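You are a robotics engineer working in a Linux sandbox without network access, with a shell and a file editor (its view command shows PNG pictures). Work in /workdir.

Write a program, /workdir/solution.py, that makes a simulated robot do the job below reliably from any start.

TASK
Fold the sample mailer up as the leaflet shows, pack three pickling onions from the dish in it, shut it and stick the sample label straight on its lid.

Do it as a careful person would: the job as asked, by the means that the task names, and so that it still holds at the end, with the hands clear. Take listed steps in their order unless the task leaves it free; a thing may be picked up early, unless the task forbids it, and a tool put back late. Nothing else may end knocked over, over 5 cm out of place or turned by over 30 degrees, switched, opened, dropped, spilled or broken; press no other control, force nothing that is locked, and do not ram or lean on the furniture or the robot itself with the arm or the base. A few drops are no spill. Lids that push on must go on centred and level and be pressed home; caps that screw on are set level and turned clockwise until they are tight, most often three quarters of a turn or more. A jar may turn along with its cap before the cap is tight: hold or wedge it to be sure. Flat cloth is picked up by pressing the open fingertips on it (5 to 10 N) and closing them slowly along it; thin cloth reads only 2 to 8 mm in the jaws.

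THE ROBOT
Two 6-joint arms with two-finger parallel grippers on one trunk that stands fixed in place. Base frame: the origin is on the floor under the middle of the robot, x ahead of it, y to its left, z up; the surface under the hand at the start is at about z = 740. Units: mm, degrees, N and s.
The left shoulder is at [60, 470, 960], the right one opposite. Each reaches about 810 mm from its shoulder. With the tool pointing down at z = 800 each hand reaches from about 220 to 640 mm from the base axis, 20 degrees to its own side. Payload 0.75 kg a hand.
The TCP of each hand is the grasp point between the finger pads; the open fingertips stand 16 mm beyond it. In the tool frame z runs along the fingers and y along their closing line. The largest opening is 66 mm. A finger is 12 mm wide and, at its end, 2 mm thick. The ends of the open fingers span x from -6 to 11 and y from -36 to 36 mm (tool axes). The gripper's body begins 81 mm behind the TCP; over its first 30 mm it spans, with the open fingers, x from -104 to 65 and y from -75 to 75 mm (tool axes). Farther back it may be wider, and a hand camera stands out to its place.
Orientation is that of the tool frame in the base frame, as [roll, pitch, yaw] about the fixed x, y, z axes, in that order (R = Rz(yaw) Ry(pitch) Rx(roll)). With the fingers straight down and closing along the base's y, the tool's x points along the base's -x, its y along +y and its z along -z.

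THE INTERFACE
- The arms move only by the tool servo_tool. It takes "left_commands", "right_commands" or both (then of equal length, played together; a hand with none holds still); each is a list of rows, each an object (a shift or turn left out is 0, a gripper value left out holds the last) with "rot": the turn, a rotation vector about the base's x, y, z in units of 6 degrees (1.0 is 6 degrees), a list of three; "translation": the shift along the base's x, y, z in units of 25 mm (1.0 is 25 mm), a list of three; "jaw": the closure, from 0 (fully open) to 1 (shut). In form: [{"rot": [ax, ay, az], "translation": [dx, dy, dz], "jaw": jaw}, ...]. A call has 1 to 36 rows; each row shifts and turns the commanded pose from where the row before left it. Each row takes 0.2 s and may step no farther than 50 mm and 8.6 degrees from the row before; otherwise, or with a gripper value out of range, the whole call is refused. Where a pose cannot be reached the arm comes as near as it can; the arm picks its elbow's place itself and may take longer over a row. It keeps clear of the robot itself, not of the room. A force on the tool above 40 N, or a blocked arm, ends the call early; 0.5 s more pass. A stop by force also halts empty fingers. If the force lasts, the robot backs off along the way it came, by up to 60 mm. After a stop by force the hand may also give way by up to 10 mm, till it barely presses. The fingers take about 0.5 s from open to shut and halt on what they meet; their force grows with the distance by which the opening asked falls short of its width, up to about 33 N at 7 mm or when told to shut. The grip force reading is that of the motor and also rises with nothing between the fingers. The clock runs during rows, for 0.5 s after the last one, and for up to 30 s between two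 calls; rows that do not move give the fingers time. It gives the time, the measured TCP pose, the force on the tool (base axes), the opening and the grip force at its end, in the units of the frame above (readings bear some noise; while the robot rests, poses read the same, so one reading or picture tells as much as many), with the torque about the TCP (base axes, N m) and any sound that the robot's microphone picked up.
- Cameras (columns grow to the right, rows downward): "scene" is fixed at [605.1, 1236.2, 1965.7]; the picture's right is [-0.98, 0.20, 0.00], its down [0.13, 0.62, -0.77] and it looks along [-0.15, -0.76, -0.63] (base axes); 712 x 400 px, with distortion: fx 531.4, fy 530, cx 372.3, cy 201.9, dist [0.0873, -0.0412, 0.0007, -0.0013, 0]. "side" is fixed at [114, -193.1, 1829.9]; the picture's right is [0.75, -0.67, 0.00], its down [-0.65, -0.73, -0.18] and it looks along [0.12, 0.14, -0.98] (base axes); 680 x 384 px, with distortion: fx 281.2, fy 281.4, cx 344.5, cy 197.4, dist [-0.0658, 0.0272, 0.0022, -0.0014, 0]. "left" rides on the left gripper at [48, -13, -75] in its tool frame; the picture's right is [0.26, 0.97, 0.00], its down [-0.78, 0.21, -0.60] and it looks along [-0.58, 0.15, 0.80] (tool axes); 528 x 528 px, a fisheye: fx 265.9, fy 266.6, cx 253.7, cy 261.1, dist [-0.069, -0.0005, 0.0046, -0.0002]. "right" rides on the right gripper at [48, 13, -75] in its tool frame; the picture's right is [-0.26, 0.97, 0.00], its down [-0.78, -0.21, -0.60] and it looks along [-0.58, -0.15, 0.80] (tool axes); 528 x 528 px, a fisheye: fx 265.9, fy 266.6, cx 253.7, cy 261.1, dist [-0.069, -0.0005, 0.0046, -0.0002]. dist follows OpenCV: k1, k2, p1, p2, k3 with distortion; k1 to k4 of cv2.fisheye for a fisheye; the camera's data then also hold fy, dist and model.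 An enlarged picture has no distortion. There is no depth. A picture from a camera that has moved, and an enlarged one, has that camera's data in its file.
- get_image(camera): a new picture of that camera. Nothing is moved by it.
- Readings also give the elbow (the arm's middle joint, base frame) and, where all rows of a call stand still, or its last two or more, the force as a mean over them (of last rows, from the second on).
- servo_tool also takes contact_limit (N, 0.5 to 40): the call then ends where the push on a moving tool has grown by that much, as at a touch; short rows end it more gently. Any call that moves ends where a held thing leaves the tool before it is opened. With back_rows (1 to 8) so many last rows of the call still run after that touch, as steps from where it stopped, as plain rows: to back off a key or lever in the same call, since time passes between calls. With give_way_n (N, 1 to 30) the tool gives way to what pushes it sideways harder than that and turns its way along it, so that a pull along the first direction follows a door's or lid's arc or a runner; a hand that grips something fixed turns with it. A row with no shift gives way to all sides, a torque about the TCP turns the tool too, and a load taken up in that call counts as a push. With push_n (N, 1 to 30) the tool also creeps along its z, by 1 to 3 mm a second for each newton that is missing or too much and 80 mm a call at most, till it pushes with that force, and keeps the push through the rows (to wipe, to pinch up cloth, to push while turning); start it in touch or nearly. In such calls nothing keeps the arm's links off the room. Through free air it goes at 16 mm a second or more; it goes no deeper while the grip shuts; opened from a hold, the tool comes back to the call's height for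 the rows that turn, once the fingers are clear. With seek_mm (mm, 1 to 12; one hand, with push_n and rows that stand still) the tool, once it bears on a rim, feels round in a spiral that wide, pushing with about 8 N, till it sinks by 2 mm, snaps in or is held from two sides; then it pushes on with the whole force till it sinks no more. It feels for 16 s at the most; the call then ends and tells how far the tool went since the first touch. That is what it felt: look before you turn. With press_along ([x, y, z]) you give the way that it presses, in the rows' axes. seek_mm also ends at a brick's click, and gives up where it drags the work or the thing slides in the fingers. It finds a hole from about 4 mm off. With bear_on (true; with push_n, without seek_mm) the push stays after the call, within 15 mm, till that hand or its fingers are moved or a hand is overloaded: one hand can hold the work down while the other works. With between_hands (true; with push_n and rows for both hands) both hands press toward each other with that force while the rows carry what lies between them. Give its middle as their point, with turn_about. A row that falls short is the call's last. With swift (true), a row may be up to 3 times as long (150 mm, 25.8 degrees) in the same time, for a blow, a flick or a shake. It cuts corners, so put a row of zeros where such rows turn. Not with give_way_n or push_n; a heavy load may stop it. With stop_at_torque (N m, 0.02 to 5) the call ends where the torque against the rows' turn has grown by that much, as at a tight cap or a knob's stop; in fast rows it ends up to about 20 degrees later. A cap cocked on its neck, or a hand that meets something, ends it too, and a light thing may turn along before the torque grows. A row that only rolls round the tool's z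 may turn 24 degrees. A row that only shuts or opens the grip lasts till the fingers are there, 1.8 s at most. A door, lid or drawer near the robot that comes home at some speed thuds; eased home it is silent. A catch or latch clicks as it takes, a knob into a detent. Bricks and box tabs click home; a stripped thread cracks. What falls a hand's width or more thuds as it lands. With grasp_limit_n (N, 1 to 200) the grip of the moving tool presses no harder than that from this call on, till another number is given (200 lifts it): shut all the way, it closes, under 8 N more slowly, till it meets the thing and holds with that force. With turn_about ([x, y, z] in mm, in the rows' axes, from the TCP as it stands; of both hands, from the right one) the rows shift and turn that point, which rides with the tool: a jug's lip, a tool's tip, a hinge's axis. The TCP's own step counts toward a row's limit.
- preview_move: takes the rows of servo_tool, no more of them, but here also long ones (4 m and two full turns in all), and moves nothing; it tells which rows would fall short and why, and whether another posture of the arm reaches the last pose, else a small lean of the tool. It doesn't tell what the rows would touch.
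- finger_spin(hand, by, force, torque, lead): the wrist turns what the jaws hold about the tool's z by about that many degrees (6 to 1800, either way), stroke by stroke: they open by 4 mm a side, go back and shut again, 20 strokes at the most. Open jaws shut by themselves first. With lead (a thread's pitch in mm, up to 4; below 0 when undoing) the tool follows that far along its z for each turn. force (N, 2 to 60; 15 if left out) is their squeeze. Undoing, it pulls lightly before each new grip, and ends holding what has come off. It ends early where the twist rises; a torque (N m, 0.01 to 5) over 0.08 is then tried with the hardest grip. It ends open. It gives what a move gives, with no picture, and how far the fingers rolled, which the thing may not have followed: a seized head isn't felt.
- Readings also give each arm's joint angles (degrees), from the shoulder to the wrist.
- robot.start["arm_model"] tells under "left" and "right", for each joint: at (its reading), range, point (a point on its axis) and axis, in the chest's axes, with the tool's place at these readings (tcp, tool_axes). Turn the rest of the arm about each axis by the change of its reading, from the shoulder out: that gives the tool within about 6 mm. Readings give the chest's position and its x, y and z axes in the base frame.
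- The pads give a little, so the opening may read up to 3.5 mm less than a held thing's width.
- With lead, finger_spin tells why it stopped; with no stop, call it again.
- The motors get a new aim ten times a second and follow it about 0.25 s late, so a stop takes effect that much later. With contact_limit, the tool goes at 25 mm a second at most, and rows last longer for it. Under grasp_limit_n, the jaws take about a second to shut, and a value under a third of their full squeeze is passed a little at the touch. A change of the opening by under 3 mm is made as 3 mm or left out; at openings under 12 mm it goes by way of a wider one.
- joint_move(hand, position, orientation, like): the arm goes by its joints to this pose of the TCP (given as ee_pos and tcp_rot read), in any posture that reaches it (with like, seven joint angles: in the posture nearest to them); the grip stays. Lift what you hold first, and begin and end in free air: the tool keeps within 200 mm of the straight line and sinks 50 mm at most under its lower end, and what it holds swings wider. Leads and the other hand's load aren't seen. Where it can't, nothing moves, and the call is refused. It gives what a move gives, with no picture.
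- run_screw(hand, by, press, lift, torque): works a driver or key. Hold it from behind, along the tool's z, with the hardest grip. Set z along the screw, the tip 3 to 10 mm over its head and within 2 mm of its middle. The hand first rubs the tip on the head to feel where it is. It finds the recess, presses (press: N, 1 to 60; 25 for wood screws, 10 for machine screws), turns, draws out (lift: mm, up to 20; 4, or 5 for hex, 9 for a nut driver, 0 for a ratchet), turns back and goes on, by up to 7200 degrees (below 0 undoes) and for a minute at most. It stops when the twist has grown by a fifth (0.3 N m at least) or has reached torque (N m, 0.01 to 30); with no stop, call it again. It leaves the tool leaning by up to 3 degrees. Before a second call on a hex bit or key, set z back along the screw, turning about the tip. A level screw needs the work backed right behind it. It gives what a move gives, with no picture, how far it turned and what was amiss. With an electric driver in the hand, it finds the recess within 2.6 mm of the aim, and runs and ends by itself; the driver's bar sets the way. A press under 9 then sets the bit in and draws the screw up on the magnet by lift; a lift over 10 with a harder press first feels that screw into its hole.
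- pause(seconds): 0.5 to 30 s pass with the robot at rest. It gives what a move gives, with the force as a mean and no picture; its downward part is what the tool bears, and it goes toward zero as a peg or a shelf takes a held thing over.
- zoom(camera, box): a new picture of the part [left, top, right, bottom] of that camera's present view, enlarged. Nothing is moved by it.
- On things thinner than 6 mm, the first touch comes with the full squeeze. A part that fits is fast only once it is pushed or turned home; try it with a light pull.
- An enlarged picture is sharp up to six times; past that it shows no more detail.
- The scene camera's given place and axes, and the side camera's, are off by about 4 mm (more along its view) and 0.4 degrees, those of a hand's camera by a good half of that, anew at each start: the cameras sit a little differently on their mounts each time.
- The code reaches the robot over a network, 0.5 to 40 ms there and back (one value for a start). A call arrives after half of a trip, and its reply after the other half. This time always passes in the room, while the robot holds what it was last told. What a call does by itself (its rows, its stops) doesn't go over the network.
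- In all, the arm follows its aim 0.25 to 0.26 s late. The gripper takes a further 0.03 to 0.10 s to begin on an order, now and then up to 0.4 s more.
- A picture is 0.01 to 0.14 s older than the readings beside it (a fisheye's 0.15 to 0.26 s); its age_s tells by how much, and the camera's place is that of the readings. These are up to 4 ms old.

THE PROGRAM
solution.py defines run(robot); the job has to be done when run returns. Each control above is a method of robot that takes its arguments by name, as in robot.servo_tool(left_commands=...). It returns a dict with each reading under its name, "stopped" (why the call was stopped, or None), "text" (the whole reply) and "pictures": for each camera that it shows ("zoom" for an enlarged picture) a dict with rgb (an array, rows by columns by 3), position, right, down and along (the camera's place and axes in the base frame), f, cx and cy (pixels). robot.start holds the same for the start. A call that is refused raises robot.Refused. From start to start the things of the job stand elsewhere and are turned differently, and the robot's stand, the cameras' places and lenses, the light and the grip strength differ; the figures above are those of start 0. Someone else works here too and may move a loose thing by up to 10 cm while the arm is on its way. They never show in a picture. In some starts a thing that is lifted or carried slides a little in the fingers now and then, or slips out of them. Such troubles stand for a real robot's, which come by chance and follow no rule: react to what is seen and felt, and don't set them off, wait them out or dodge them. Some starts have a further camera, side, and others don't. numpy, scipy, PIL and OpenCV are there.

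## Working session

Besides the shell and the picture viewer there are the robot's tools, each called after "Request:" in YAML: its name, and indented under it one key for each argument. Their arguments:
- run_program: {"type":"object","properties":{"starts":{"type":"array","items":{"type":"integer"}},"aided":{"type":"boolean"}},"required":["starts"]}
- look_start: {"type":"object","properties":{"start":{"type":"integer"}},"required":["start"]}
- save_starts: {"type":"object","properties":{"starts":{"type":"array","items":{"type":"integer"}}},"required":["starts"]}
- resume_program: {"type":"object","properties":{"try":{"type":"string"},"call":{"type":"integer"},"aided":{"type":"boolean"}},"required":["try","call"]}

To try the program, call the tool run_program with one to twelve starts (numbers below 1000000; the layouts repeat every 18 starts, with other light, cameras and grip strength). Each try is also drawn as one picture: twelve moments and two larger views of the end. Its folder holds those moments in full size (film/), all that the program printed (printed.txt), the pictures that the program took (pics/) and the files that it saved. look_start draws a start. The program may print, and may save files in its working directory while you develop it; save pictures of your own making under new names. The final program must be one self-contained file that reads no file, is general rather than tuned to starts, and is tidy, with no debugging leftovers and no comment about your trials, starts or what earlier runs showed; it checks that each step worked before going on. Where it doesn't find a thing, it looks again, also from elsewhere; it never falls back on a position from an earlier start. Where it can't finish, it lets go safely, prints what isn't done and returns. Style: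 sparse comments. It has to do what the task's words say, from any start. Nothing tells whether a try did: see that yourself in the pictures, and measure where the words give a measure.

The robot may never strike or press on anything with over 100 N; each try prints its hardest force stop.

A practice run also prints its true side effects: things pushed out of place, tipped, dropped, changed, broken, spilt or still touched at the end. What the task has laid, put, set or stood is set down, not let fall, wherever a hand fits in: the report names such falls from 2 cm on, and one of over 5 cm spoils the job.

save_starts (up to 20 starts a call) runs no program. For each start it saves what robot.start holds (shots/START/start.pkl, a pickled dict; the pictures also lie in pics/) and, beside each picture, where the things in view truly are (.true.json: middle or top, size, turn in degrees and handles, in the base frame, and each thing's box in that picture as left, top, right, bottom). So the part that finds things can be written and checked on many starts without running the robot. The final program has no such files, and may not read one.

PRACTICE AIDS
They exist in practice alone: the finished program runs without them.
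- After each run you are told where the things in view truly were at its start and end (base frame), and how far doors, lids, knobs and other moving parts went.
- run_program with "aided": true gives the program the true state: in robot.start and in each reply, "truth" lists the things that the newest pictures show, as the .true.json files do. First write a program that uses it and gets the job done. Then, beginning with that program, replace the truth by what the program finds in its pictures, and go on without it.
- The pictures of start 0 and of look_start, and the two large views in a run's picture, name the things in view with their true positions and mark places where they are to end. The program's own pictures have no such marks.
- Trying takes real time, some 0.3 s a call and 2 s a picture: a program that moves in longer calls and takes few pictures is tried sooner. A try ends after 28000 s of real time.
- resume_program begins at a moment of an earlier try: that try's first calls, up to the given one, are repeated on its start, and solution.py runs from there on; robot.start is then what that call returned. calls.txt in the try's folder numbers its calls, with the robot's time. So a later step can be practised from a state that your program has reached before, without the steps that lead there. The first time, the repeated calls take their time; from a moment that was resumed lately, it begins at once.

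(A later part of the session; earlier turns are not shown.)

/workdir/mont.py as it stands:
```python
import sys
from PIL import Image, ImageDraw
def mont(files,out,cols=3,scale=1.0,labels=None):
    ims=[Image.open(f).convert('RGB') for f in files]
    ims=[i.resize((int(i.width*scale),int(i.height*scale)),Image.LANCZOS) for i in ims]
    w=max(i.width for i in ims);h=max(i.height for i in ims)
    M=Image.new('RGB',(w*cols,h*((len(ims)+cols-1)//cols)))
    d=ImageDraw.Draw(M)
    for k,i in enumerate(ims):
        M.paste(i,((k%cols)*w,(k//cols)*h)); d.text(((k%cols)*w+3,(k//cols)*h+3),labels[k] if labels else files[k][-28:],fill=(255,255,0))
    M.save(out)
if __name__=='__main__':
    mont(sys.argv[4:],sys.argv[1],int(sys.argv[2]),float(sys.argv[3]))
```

View /workdir/v/a.png

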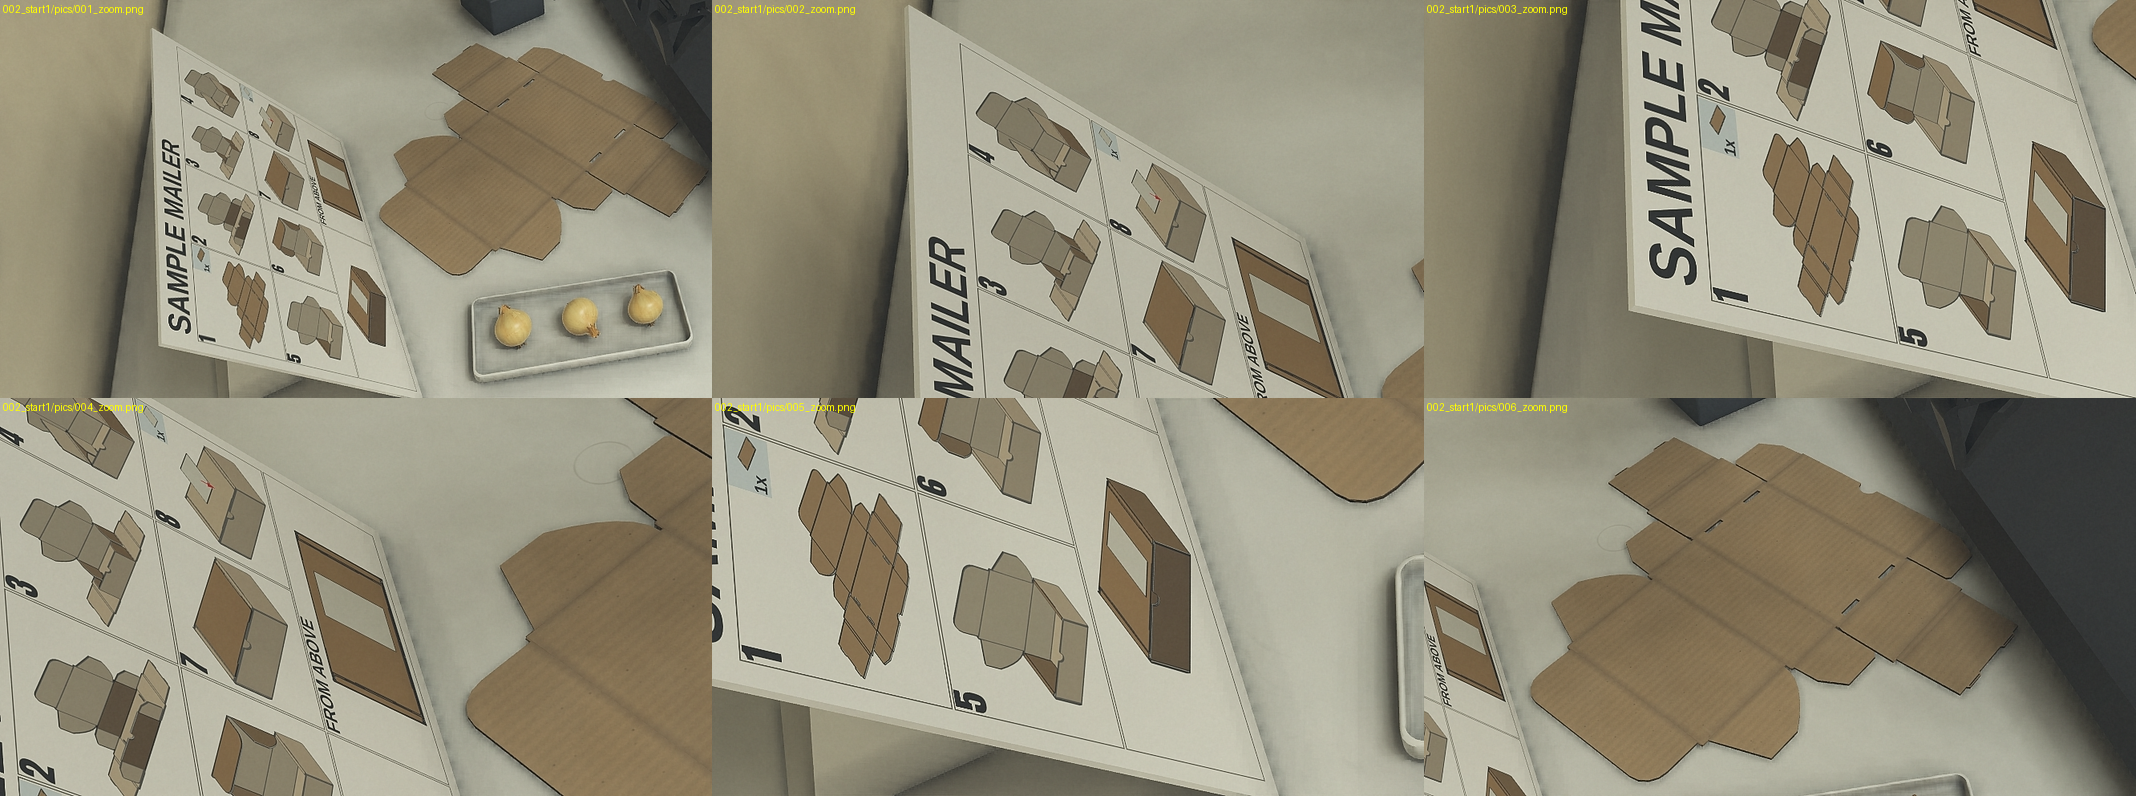

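```bash
cd /workdir; cat > solution.py <<'E'
import numpy as np
from scipy.spatial.transform import Rotation as Rot
def run(robot):
    def down(yaw=0,pitch=0):
        return (Rot.from_euler('z',yaw,degrees=True)*Rot.from_euler('y',pitch,degrees=True)*Rot.from_euler('xyz',[180,0,180],degrees=True)).as_euler('xyz',degrees=True).tolist()
    r=robot.joint_move(hand='left',position=[350,450,1050],orientation=down())
    print(r['text'])
    r=robot.joint_move(hand='right',position=[470,-60,930],orientation=down(0,-25))
    print(r['text'])
    r=robot.get_image(camera='right')
    print(r['text'])
    print(r['truth'])
    robot.zoom(camera='right',box=[140,100,400,360])
    r=robot.joint_move(hand='right',position=[420,-50,950],orientation=down(0,30))
    r=robot.get_image(camera='right')
    r=robot.joint_move(hand='right',position=[380,-400,950],orientation=down(0,30))
    r=robot.get_image(camera='right')
    robot.zoom(camera='right',box=[140,100,400,360])
    robot.get_image(camera='scene')
    robot.get_image(camera='side')
    robot.zoom(camera='side',box=[380,15,500,135])
    robot.zoom(camera='side',box=[270,90,410,230])
E
```

```text
(no output)
```

Request:
run_program:
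  starts: [0]
  aided: true

```text
start 0: the program crashed; ended at 3 s after 5 calls; force stops 0; side effects: none; picture: runs/003_start0/film.png
truly, at the start (base frame, mm): sample mailer middle [288.0, 25.0, 741.0], turned -59.0 degrees; pickling onion middle [442.0, 295.0, 763.0], turned -97.0 degrees; sample mailer inside top [292.0, 27.0, 743.0], turned -59.0 degrees; pickling onion middle [291.0, 313.0, 764.0], turned -97.0 degrees; pickling onion middle [366.0, 299.0, 765.0], turned -97.0 degrees; sample label middle [315.0, -438.0, 815.0], turned -63.0 degrees; sample mailer right outer wall middle [356.0, -88.0, 741.0], turned to -0.0 degrees (shut 90.0, open 0.0); sample mailer right wall top middle [374.0, -118.0, 741.0], turned to 0.0 degrees (shut 90.0, open 0.0); sample mailer right front ear middle [275.0, -124.0, 741.0], turned to -0.0 degrees (shut 90.0, open 0.0); sample mailer right inner wall middle [392.0, -149.0, 741.0], turned to 0.0 degrees (shut 90.0, open 0.0); sample mailer right back ear middle [425.0, -33.0, 741.0], turned to 0.0 degrees (shut 90.0, open 0.0); dish middle [366.0, 304.0, 749.0], turned -97.0 degrees; sample mailer front wall middle [212.0, -21.0, 741.0], turned to 0.0 degrees (shut 90.0, open 0.0); sample mailer back wall middle [365.0, 71.0, 741.0], turned to -0.0 degrees (shut 90.0, open 0.0); sample mailer right lid wing middle [497.0, 20.0, 741.0], turned to 0.0 degrees (shut 90.0, open 0.0); sample mailer left lid wing middle [382.0, 211.0, 741.0], turned to 0.0 degrees (shut 90.0, open 0.0)
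truly, at the end (base frame, mm): sample mailer middle [288.0, 25.0, 741.0], turned -59.0 degrees; pickling onion middle [442.0, 295.0, 763.0], turned -97.0 degrees; sample mailer inside top [292.0, 27.0, 743.0], turned -59.0 degrees; pickling onion middle [291.0, 313.0, 764.0], turned -97.0 degrees; pickling onion middle [366.0, 299.0, 765.0], turned -97.0 degrees; sample label middle [315.0, -438.0, 815.0], turned -63.0 degrees; sample mailer right back ear middle [425.0, -33.0, 741.0], turned to 0.0 degrees (shut 90.0, open 0.0); sample mailer right lid wing middle [497.0, 20.0, 741.0], turned to 0.0 degrees (shut 90.0, open 0.0); sample mailer right wall top middle [374.0, -118.0, 741.0], turned to 0.0 degrees (shut 90.0, open 0.0); sample mailer right inner wall middle [392.0, -149.0, 741.0], turned to 0.0 degrees (shut 90.0, open 0.0); sample mailer right outer wall middle [356.0, -88.0, 741.0], turned to -0.0 degrees (shut 90.0, open 0.0); sample mailer back wall middle [365.0, 71.0, 741.0], turned to -0.0 degrees (shut 90.0, open 0.0); sample mailer lid middle [439.0, 116.0, 741.0], turned to -0.0 degrees (shut 90.0, open 0.0); sample mailer right front ear middle [275.0, -124.0, 741.0], turned to -0.0 degrees (shut 90.0, open 0.0); mailer leaflet middle [723.0, 41.0, 873.0], turned -83.0 degrees; sample mailer tuck flap middle [511.0, 159.0, 741.0], turned to -0.0 degrees (shut 90.0, open 0.0)
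truly, parts that move: sample mailer right outer wall turns from 90 (shut) to 0 (open) degrees: -0 at the start, -0 to -0 on the way, -0 at the end; sample mailer right wall top turns from 90 (shut) to 0 (open) degrees: 0 at the start, 0 to 0 on the way, 0 at the end; sample mailer right front ear turns from 90 (shut) to 0 (open) degrees: -0 at the start, -0 to -0 on the way, -0 at the end; sample mailer right inner wall turns from 90 (shut) to 0 (open) degrees: 0 at the start, 0 to 0 on the way, 0 at the end; sample mailer right back ear turns from 90 (shut) to 0 (open) degrees: 0 at the start, 0 to 0 on the way, 0 at the end; sample mailer front wall turns from 90 (shut) to 0 (open) degrees: 0 at the start, 0 to 0 on the way, 0 at the end; sample mailer back wall turns from 90 (shut) to 0 (open) degrees: -0 at the start, -0 to -0 on the way, -0 at the end; sample mailer right lid wing turns from 90 (shut) to 0 (open) degrees: 0 at the start, 0 to 0 on the way, 0 at the end
], 'pivot': [414.0, -10.0, 741.0], 'now': 0.0, 'shut_open': [90.0, 0.0]}, {'name': 'sample mailer right lid wing', 'centre': [497.0, 20.0, 741.0], 'handles': [[519.0, 6.0, 741.0]], 'moves': 'turns', 'axis': [-0.86, -0.52, 0.0], 'pivot': [483.0, 40.0, 741.0], 'now': 0.0, 'shut_open': [90.0, 0.0]}, {'name': 'sample mailer right wall top', 'centre': [374.0, -118.0, 741.0], 'moves': 'turns', 'axis': [-0.86, -0.52, 0.0], 'pivot': [372.0, -115.0, 741.0], 'now': 0.0, 'shut_open': [90.0, 0.0]}, {'name': 'sample mailer right inner wall', 'centre': [392.0, -149.0, 741.0], 'handles': [[405.0, -169.0, 741.0]], 'moves': 'turns', 'axis': [-0.86, -0.52, 0.0], 'pivot': [376.0, -121.0, 741.0], 'now': 0.0, 'shut_open': [90.0, 0.0]}, {'name': 'sample mailer right outer wall', 'centre': [356.0, -88.0, 741.0], 'moves':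 'turns', 'axis': [-0.86, -0.52, 0.0], 'pivot': [339.0, -60.0, 741.0], 'now': -0.0, 'shut_open': [90.0, 0.0]}, {'name': 'sample mailer back wall', 'centre': [365.0, 71.0, 741.0], 'moves': 'turns', 'axis': [0.52, -0.86, 0.0], 'pivot': [337.0, 54.0, 741.0], 'now': -0.0, 'shut_open': [90.0, 0.0]}, {'name': 'sample mailer lid', 'centre': [439.0, 116.0, 741.0], 'moves': 'turns', 'axis': [0.52, -0.86, 0.0], 'pivot': [392.0, 87.0, 741.0], 'now': -0.0, 'shut_open': [90.0, 0.0]}, {'name': 'sample mailer right front ear', 'centre': [275.0, -124.0, 741.0], 'handles': [[288.0, -138.0, 741.0]], 'moves': 'turns', 'axis': [-0.86, -0.52, 0.0], 'pivot': [260.0, -103.0, 741.0], 'now': -0.0, 'shut_open': [90.0, 0.0]}, {'name': 'mailer leaflet', 'centre': [723.0, 41.0, 873.0], 'size': [420.0, 193.0, 265.0], 'yaw': -83.0, 'tilt': 0, 'foot_top_z': [740.0, 1005.0]}, {'name': 'sample mailer tuck flap', 'centre': [511.0, 159.0, 741.0], 'handles': [[529.0, 170.0, 741.0]], 'moves': 'turns', 'axis': [0.52, -0.86, 0.0], 'pivot': [486.0, 144.0, 741.0], 'now': -0.0, 'shut_open': [90.0, 0.0]}]
Traceback (most recent call last):
  File "solution.py", line 14, in run
    r=robot.joint_move(hand='right',position=[420,-50,950],orientation=down(0,30))
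Refused: it found no way there; nothing moved
```

```bash
cd /workdir; head -c 2500 runs/003_start0/printed.txt; ls runs/003_start0/pics; python3 mont.py v/a.png 2 1.5 runs/003_start0/pics/00[1-9]*.png
```

```text
time: 1.3
left_ee_pos: [351.9, 448.5, 1044.8]
left_tcp_rot: [179.8, -0.9, 180.0]
left_ft_force: [7.0, -1.2, 2.1]
left_moment: [-0.01, -0.19, 0.01]
left_gripper_width: 66.0
left_grasp_force: 0.0
left_joint angles: [4.2, -11.9, 0.0, 105.9, -0.1, 86.9, 4.2]
left_elbow: [56.9, 469.8, 1266.0]
right_ee_pos: [345.6, -68.5, 985.5]
right_tcp_rot: [-179.0, -0.5, -179.8]
right_ft_force: [-0.5, -1.9, -1.2]
right_moment: [0.19, -0.06, 0.02]
right_gripper_width: 66.0
right_grasp_force: 0.1
right_joint angles: [54.6, 28.8, 0.0, 63.0, -0.1, 89.4, 54.4]
right_elbow: [174.0, -309.9, 1194.1]
chest position: [-0.1, 0.2, 960.1]
chest axes: [[1.0, 0.0001, 0.0], [-0.0001, 1.0, 0.0], [0.0, 0.0, 1.0]]
time: 2.5
left_ee_pos: [351.2, 449.1, 1044.2]
left_tcp_rot: [179.8, -1.0, 180.0]
left_ft_force: [7.0, -1.6, 1.7]
left_moment: [0.01, -0.09, 0.0]
left_gripper_width: 66.0
left_grasp_force: 0.1
left_joint angles: [4.2, -11.9, 0.0, 106.1, -0.1, 86.9, 4.1]
left_elbow: [56.1, 470.0, 1266.1]
right_ee_pos: [468.9, -61.7, 924.9]
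right_tcp_rot: [-179.7, 24.4, 179.8]
right_ft_force: [0.7, 1.1, 2.5]
right_moment: [0.0, 0.09, -0.06]
right_gripper_width: 66.0
right_grasp_force: 0.1
right_joint angles: [51.5, 37.3, 0.0, 63.4, -21.1, 65.4, 58.2]
right_elbow: [203.0, -291.1, 1163.1]
chest position: [-0.1, 0.2, 960.1]
chest axes: [[1.0, 0.0, 0.0], [0.0, 1.0, 0.0], [0.0, 0.0, 1.0]]
taken
[{'name': 'sample mailer', 'centre': [288.0, 25.0, 741.0], 'size': [196.0, 113.0, 3.0], 'yaw': -59.0, 'tilt': 0, 'foot_top_z': [740.0, 743.0]}, {'name': 'pickling onion', 'centre': [442.0, 295.0, 763.0], 'size': [38.0, 42.0, 38.0], 'yaw': -97.0, 'tilt': 0, 'foot_top_z': [744.0, 782.0]}, {'name': 'sample mailer inside', 'top': [292.0, 27.0, 743.0], 'size': [152.0, 86.0], 'yaw': -59.0}, {'name': 'pickling onion', 'centre': [291.0, 313.0, 764.0], 'size': [40.0, 42.0, 40.0], 'yaw': -97.0, 'tilt': 0, 'foot_top_z': [744.0, 784.0]}, {'name': 'pickling onion', 'centre': [366.0, 299.0, 765.0], 'size': [48.0, 41.0, 41.0], 'yaw': -97.0, 'tilt': 0, 'foot_top_z': [744.0, 785.0]}, {'name': 'sample label', 'centre': [315.0, -438.0, 815.0], 'size': [60.0, 90.0, 0.0], 'yaw': -63.0, 'tilt': 0, 'foot_top_z': [814.0, 816.0]}, {'name': 'sample mailer right back ear', 'centre': [425.0, -33.0, 741.0], 'handles': [[432.0, -52.0, 741.0]], 'moves': 'turns', 'axis': [-0.86, -0.52, 0.0], 'pivot': [414.0, -10.0, 741.0], 'now': 0.0, 'shut_open': [90.0, 0.0]}, {'name': 'sample mailer right lid wing', 'centre': [497.0, 20.0, 741.0], 'handles': [[519000_left.json
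000_left.png
000_right.json
000_right.png
000_scene.json
000_scene.png
000_side.json
000_side.png
003_right.json
003_right.png
004_zoom.json
004_zoom.png
```

View /workdir/v/a.png

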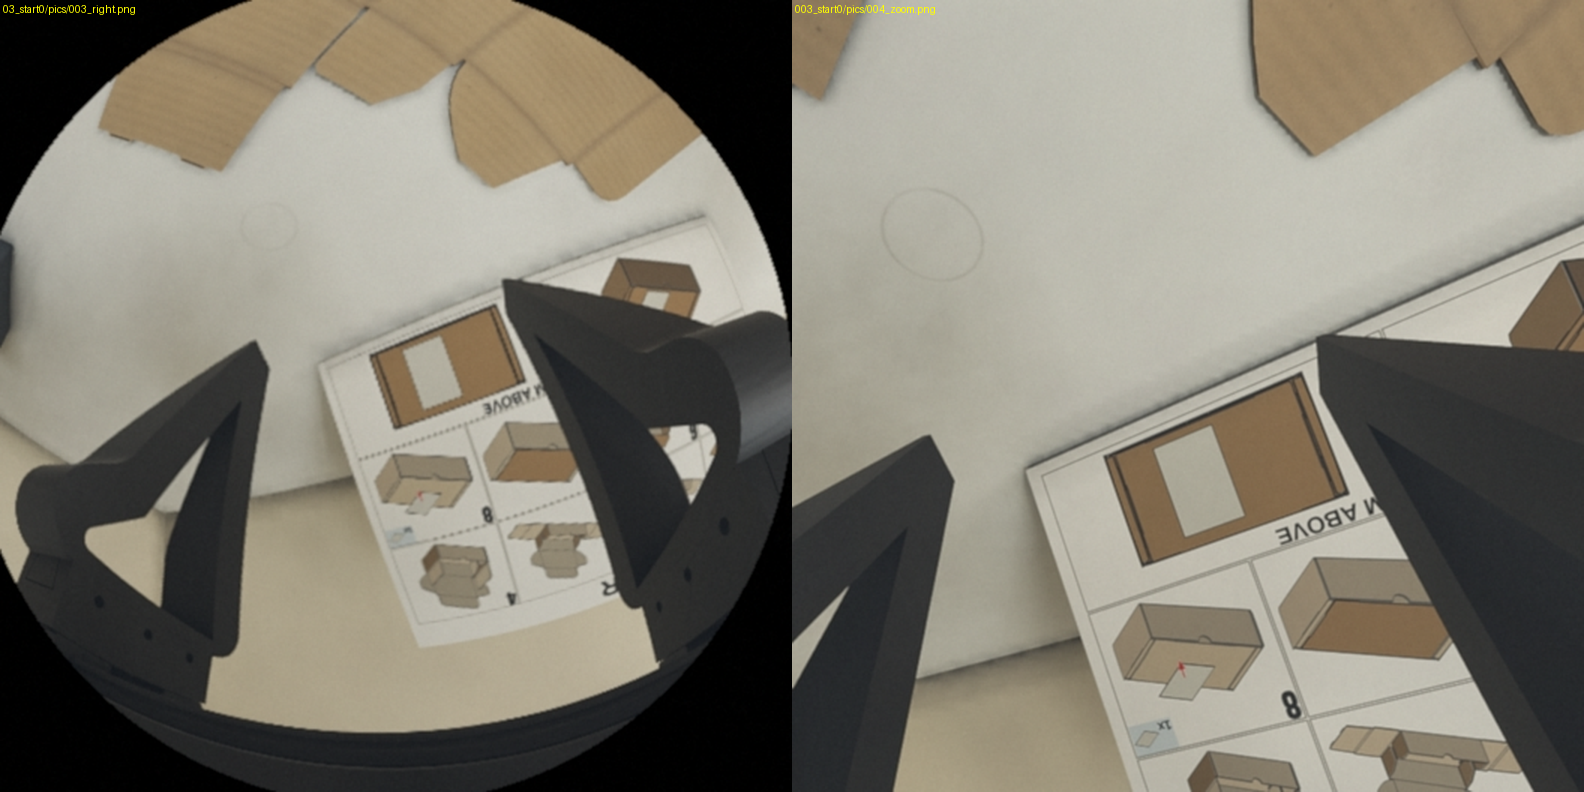

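```bash
cd /workdir; cat > solution.py <<'E'
import numpy as np
from scipy.spatial.transform import Rotation as Rot
def run(robot):
    def down(yaw=0,pitch=0):
        return (Rot.from_euler('z',yaw,degrees=True)*Rot.from_euler('y',pitch,degrees=True)*Rot.from_euler('xyz',[180,0,180],degrees=True)).as_euler('xyz',degrees=True).tolist()
    r=robot.joint_move(hand='left',position=[300,550,1000],orientation=down())
    r=robot.joint_move(hand='right',position=[260,-430,900],orientation=down(0,0))
    r=robot.get_image(camera='right')
    robot.get_image(camera='scene')
    robot.get_image(camera='side')
    for b in ([380,15,500,135],[385,25,445,85],[430,50,495,115],[370,65,435,125],[410,90,475,150],[270,90,410,230],[280,130,350,200],[330,90,400,160],[330,160,400,230],[400,220,470,290]):
        robot.zoom(camera='side',box=b)
    robot.zoom(camera='scene',box=[320,130,400,190])
E
```

```text
(no output)
```

Request:
run_program:
  starts: [0]

```text
start 0: the program ran to its end; ended at 4 s after 16 calls; force stops 0; side effects: none; picture: runs/004_start0/film.png
truly, at the start (base frame, mm): sample mailer middle [288.0, 25.0, 741.0], turned -59.0 degrees; pickling onion middle [442.0, 295.0, 763.0], turned -97.0 degrees; sample mailer inside top [292.0, 27.0, 743.0], turned -59.0 degrees; pickling onion middle [291.0, 313.0, 764.0], turned -97.0 degrees; pickling onion middle [366.0, 299.0, 765.0], turned -97.0 degrees; sample label middle [315.0, -438.0, 815.0], turned -63.0 degrees; sample mailer right outer wall middle [356.0, -88.0, 741.0], turned to -0.0 degrees (shut 90.0, open 0.0); sample mailer right wall top middle [374.0, -118.0, 741.0], turned to 0.0 degrees (shut 90.0, open 0.0); sample mailer right front ear middle [275.0, -124.0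, 741.0], turned to -0.0 degrees (shut 90.0, open 0.0); sample mailer right inner wall middle [392.0, -149.0, 741.0], turned to 0.0 degrees (shut 90.0, open 0.0); sample mailer right back ear middle [425.0, -33.0, 741.0], turned to 0.0 degrees (shut 90.0, open 0.0); dish middle [366.0, 304.0, 749.0], turned -97.0 degrees; sample mailer front wall middle [212.0, -21.0, 741.0], turned to 0.0 degrees (shut 90.0, open 0.0); sample mailer back wall middle [365.0, 71.0, 741.0], turned to -0.0 degrees (shut 90.0, open 0.0); sample mailer right lid wing middle [497.0, 20.0, 741.0], turned to 0.0 degrees (shut 90.0, open 0.0); sample mailer left lid wing middle [382.0, 211.0, 741.0], turned to 0.0 degrees (shut 90.0, open 0.0)
truly, at the end (base frame, mm): sample mailer middle [288.0, 25.0, 741.0], turned -59.0 degrees; pickling onion middle [442.0, 295.0, 763.0], turned -97.0 degrees; sample mailer inside top [292.0, 27.0, 743.0], turned -59.0 degrees; pickling onion middle [291.0, 313.0, 764.0], turned -97.0 degrees; pickling onion middle [366.0, 299.0, 765.0], turned -97.0 degrees; sample label middle [315.0, -438.0, 815.0], turned -63.0 degrees; label feeder middle [349.0, -420.0, 777.0], turned -63.0 degrees; sample mailer right front ear middle [275.0, -124.0, 741.0], turned to -0.0 degrees (shut 90.0, open 0.0); sample mailer right inner wall middle [392.0, -149.0, 741.0], turned to 0.0 degrees (shut 90.0, open 0.0); dish middle [366.0, 304.0, 749.0], turned -97.0 degrees; sample mailer right wall top middle [374.0, -118.0, 741.0], turned to 0.0 degrees (shut 90.0, open 0.0); sample mailer right outer wall middle [356.0, -88.0, 741.0], turned to -0.0 degrees (shut 90.0, open 0.0); sample mailer left lid wing middle [382.0, 211.0, 741.0], turned to 0.0 degrees (shut 90.0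, open 0.0); sample mailer front wall middle [212.0, -21.0, 741.0], turned to 0.0 degrees (shut 90.0, open 0.0); sample mailer left inner wall middle [184.0, 198.0, 741.0], turned to 0.0 degrees (shut 90.0, open 0.0)
truly, parts that move: sample mailer right outer wall turns from 90 (shut) to 0 (open) degrees: -0 at the start, -0 to -0 on the way, -0 at the end; sample mailer right wall top turns from 90 (shut) to 0 (open) degrees: 0 at the start, 0 to 0 on the way, 0 at the end; sample mailer right front ear turns from 90 (shut) to 0 (open) degrees: -0 at the start, -0 to -0 on the way, -0 at the end; sample mailer right inner wall turns from 90 (shut) to 0 (open) degrees: 0 at the start, 0 to 0 on the way, 0 at the end; sample mailer right back ear turns from 90 (shut) to 0 (open) degrees: 0 at the start, 0 to 0 on the way, 0 at the end; sample mailer front wall turns from 90 (shut) to 0 (open) degrees: 0 at the start, 0 to 0 on the way, 0 at the end; sample mailer back wall turns from 90 (shut) to 0 (open) degrees: -0 at the start, -0 to -0 on the way, -0 at the end; sample mailer right lid wing turns from 90 (shut) to 0 (open) degrees: 0 at the start, 0 to 0 on the way, 0 at the end
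```

```bash
cd /workdir; ls runs/004_start0/pics; cat > geo.py <<'E'
import json, numpy as np, cv2
from PIL import Image
def load(p):
    c=json.load(open(p[:-4]+'.json')); c['rgb']=np.array(Image.open(p).convert('RGB'))
    return c
def project(c,P):
    P=np.asarray(P,float); d=P-np.array(c['position'])
    x=d@np.array(c['right']);y=d@np.array(c['down']);z=d@np.array(c['along'])
    f=c['f'];fy=c.get('fy',f);k=c.get('dist')
    if c.get('model')=='fisheye':
        r=np.hypot(x,y)+1e-9;t=np.arctan2(r,z);t2=t*t
        td=t*(1+t2*(k[0]+t2*(k[1]+t2*(k[2]+t2*k[3]))))
        u,v=x/r*td,y/r*td
    else:
        u,v=x/z,y/z
        if k is not None:
            r2=u*u+v*v;g=1+r2*(k[0]+r2*(k[1]+r2*k[4]))
            u,v=u*g+2*k[2]*u*v+k[3]*(r2+2*u*u),v*g+k[2]*(r2+2*v*v)+2*k[3]*u*v
    return np.stack([c['cx']+f*u,c['cy']+fy*v],-1)
def plane(c,o,ex,ey,xs,ys):
    X,Y=np.meshgrid(xs,ys)
    P=np.array(o)+X[...,None]*np.array(ex)+Y[...,None]*np.array(ey)
    uv=project(c,P).astype(np.float32)
    return cv2.remap(c['rgb'],uv[...,0],uv[...,1],cv2.INTER_CUBIC)
E
cat > t.py <<'E'
from geo import *
import glob
fs=sorted(glob.glob('runs/004_start0/pics/*zoom.png'))
a=np.radians(-83);ex=np.array([np.cos(a),np.sin(a),0]);n=np.array([-np.sin(a),np.cos(a),0])
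t=np.radians(30); ey=-(n*np.sin(t)+np.array([0,0,1])*np.cos(t))
out=None
for f in fs[:5]:
    im=plane(load(f),[700,41,873],ex,ey,np.arange(-240,240,.3),np.arange(-170,170,.3))
    if out is None: out=im
    else:
        m=cv2.erode((im.sum(2)>0).astype(np.uint8),np.ones((7,7)))>0; out[m]=im[m]
Image.fromarray(out).save('v/a.png')
a=np.radians(-59);ex=np.array([np.cos(a),np.sin(a),0]);n=np.array([-np.sin(a),np.cos(a),0])
out=None
for f in fs[5:9]:
    im=plane(load(f),[292,27,743],ex,-n,np.arange(-250,250,1/3),np.arange(-330,150,1/3))
    if out is None: out=im
    else:
        m=cv2.erode((im.sum(2)>0).astype(np.uint8),np.ones((7,7)))>0; out[m]=im[m]
Image.fromarray(out).save('v/b.png')
E
python3 t.py
```

```text
000_left.json
000_left.png
000_right.json
000_right.png
000_scene.json
000_scene.png
000_side.json
000_side.png
003_right.json
003_right.png
004_scene.json
004_scene.png
005_side.json
005_side.png
006_zoom.json
006_zoom.png
007_zoom.json
007_zoom.png
008_zoom.json
008_zoom.png
009_zoom.json
009_zoom.png
010_zoom.json
010_zoom.png
011_zoom.json
011_zoom.png
012_zoom.json
012_zoom.png
013_zoom.json
013_zoom.png
014_zoom.json
014_zoom.png
015_zoom.json
015_zoom.png
016_zoom.json
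016_zoom.png
```

View /workdir/v/a.png

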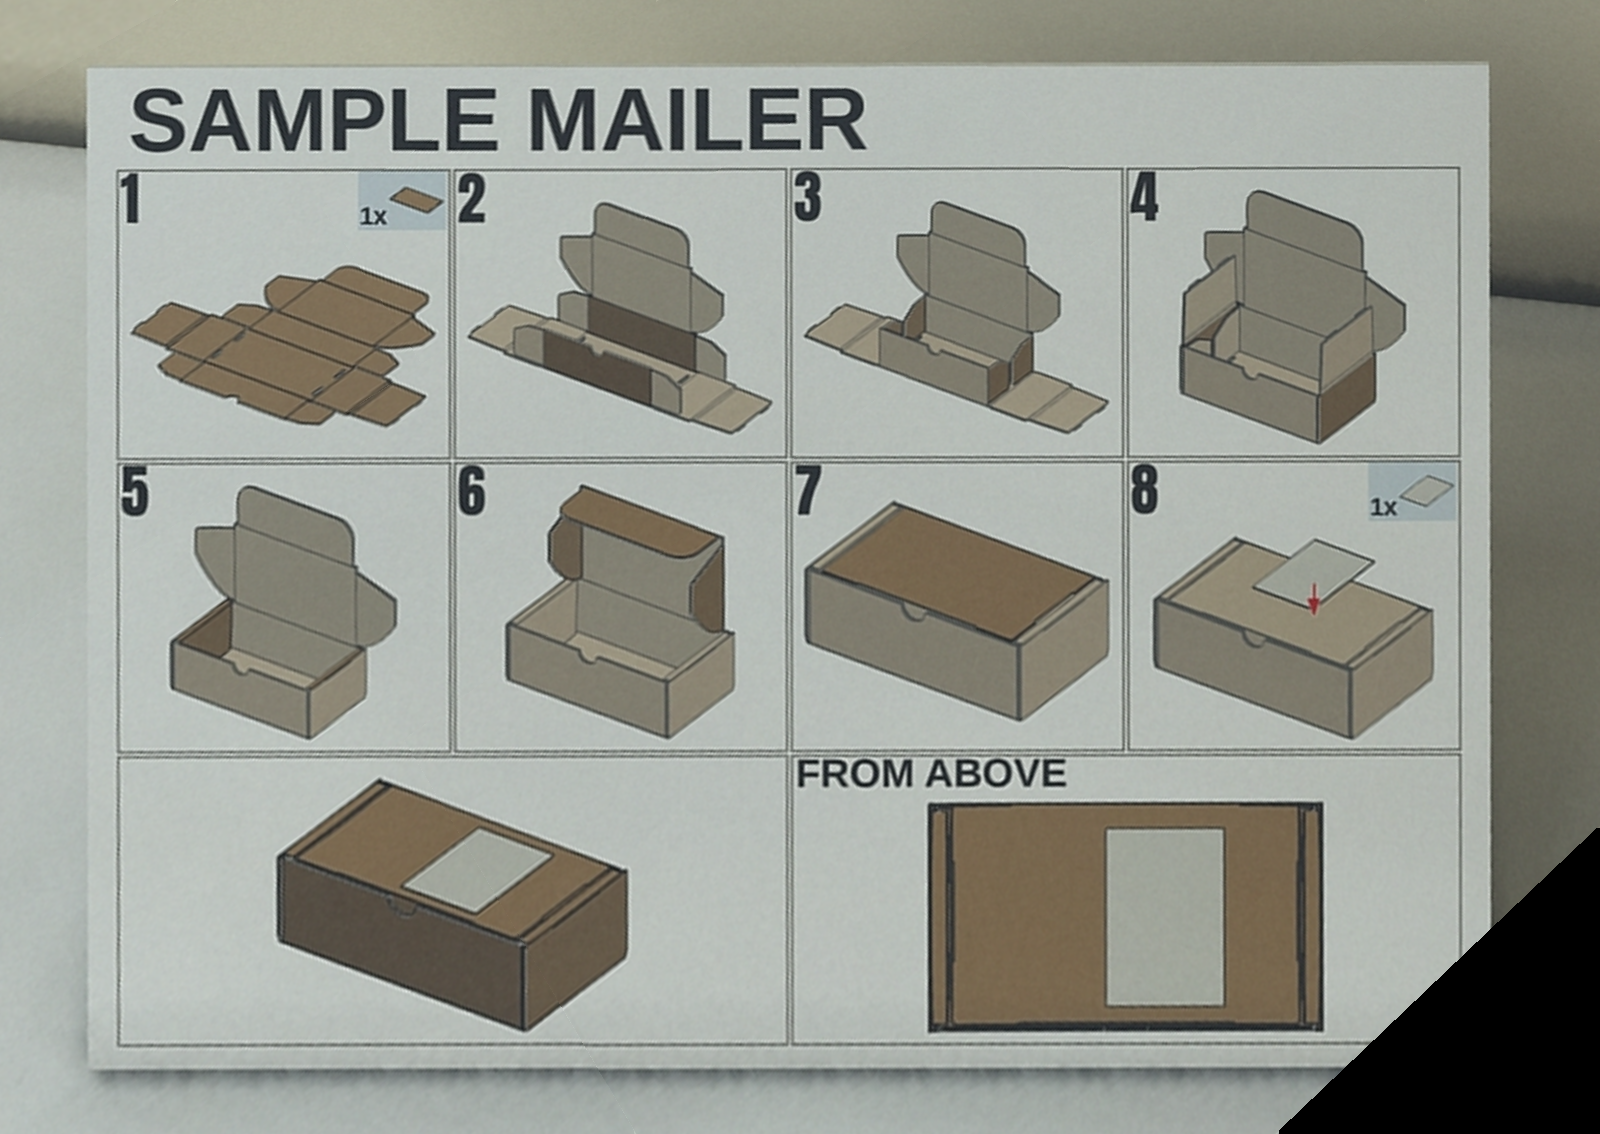

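View /workdir/v/b.png

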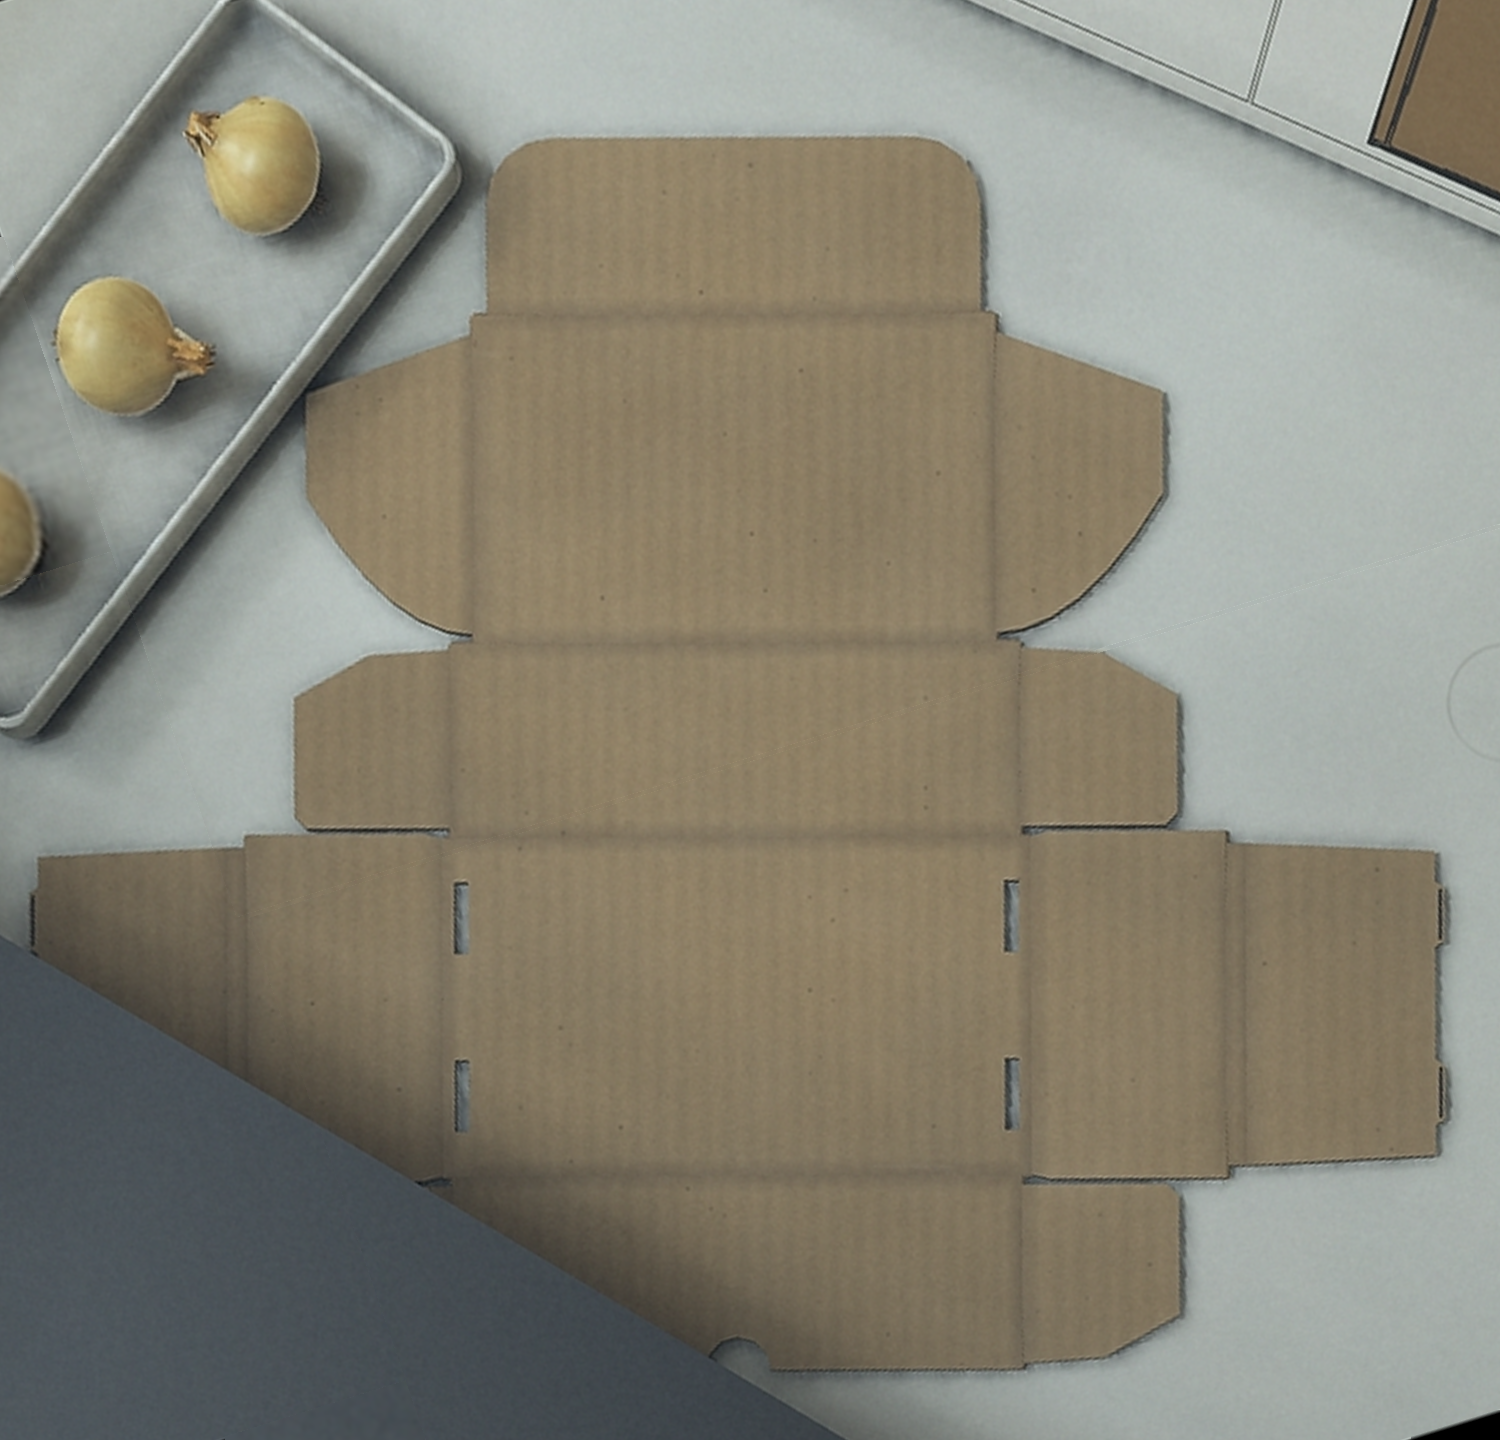

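```bash
cd /workdir; python3 mont.py v/a.png 3 1.0 runs/004_start0/pics/{003_right,004_scene,005_side,015_zoom,016_zoom}.png runs/002_start1/pics/007_zoom.png
```

```text
(no output)
```

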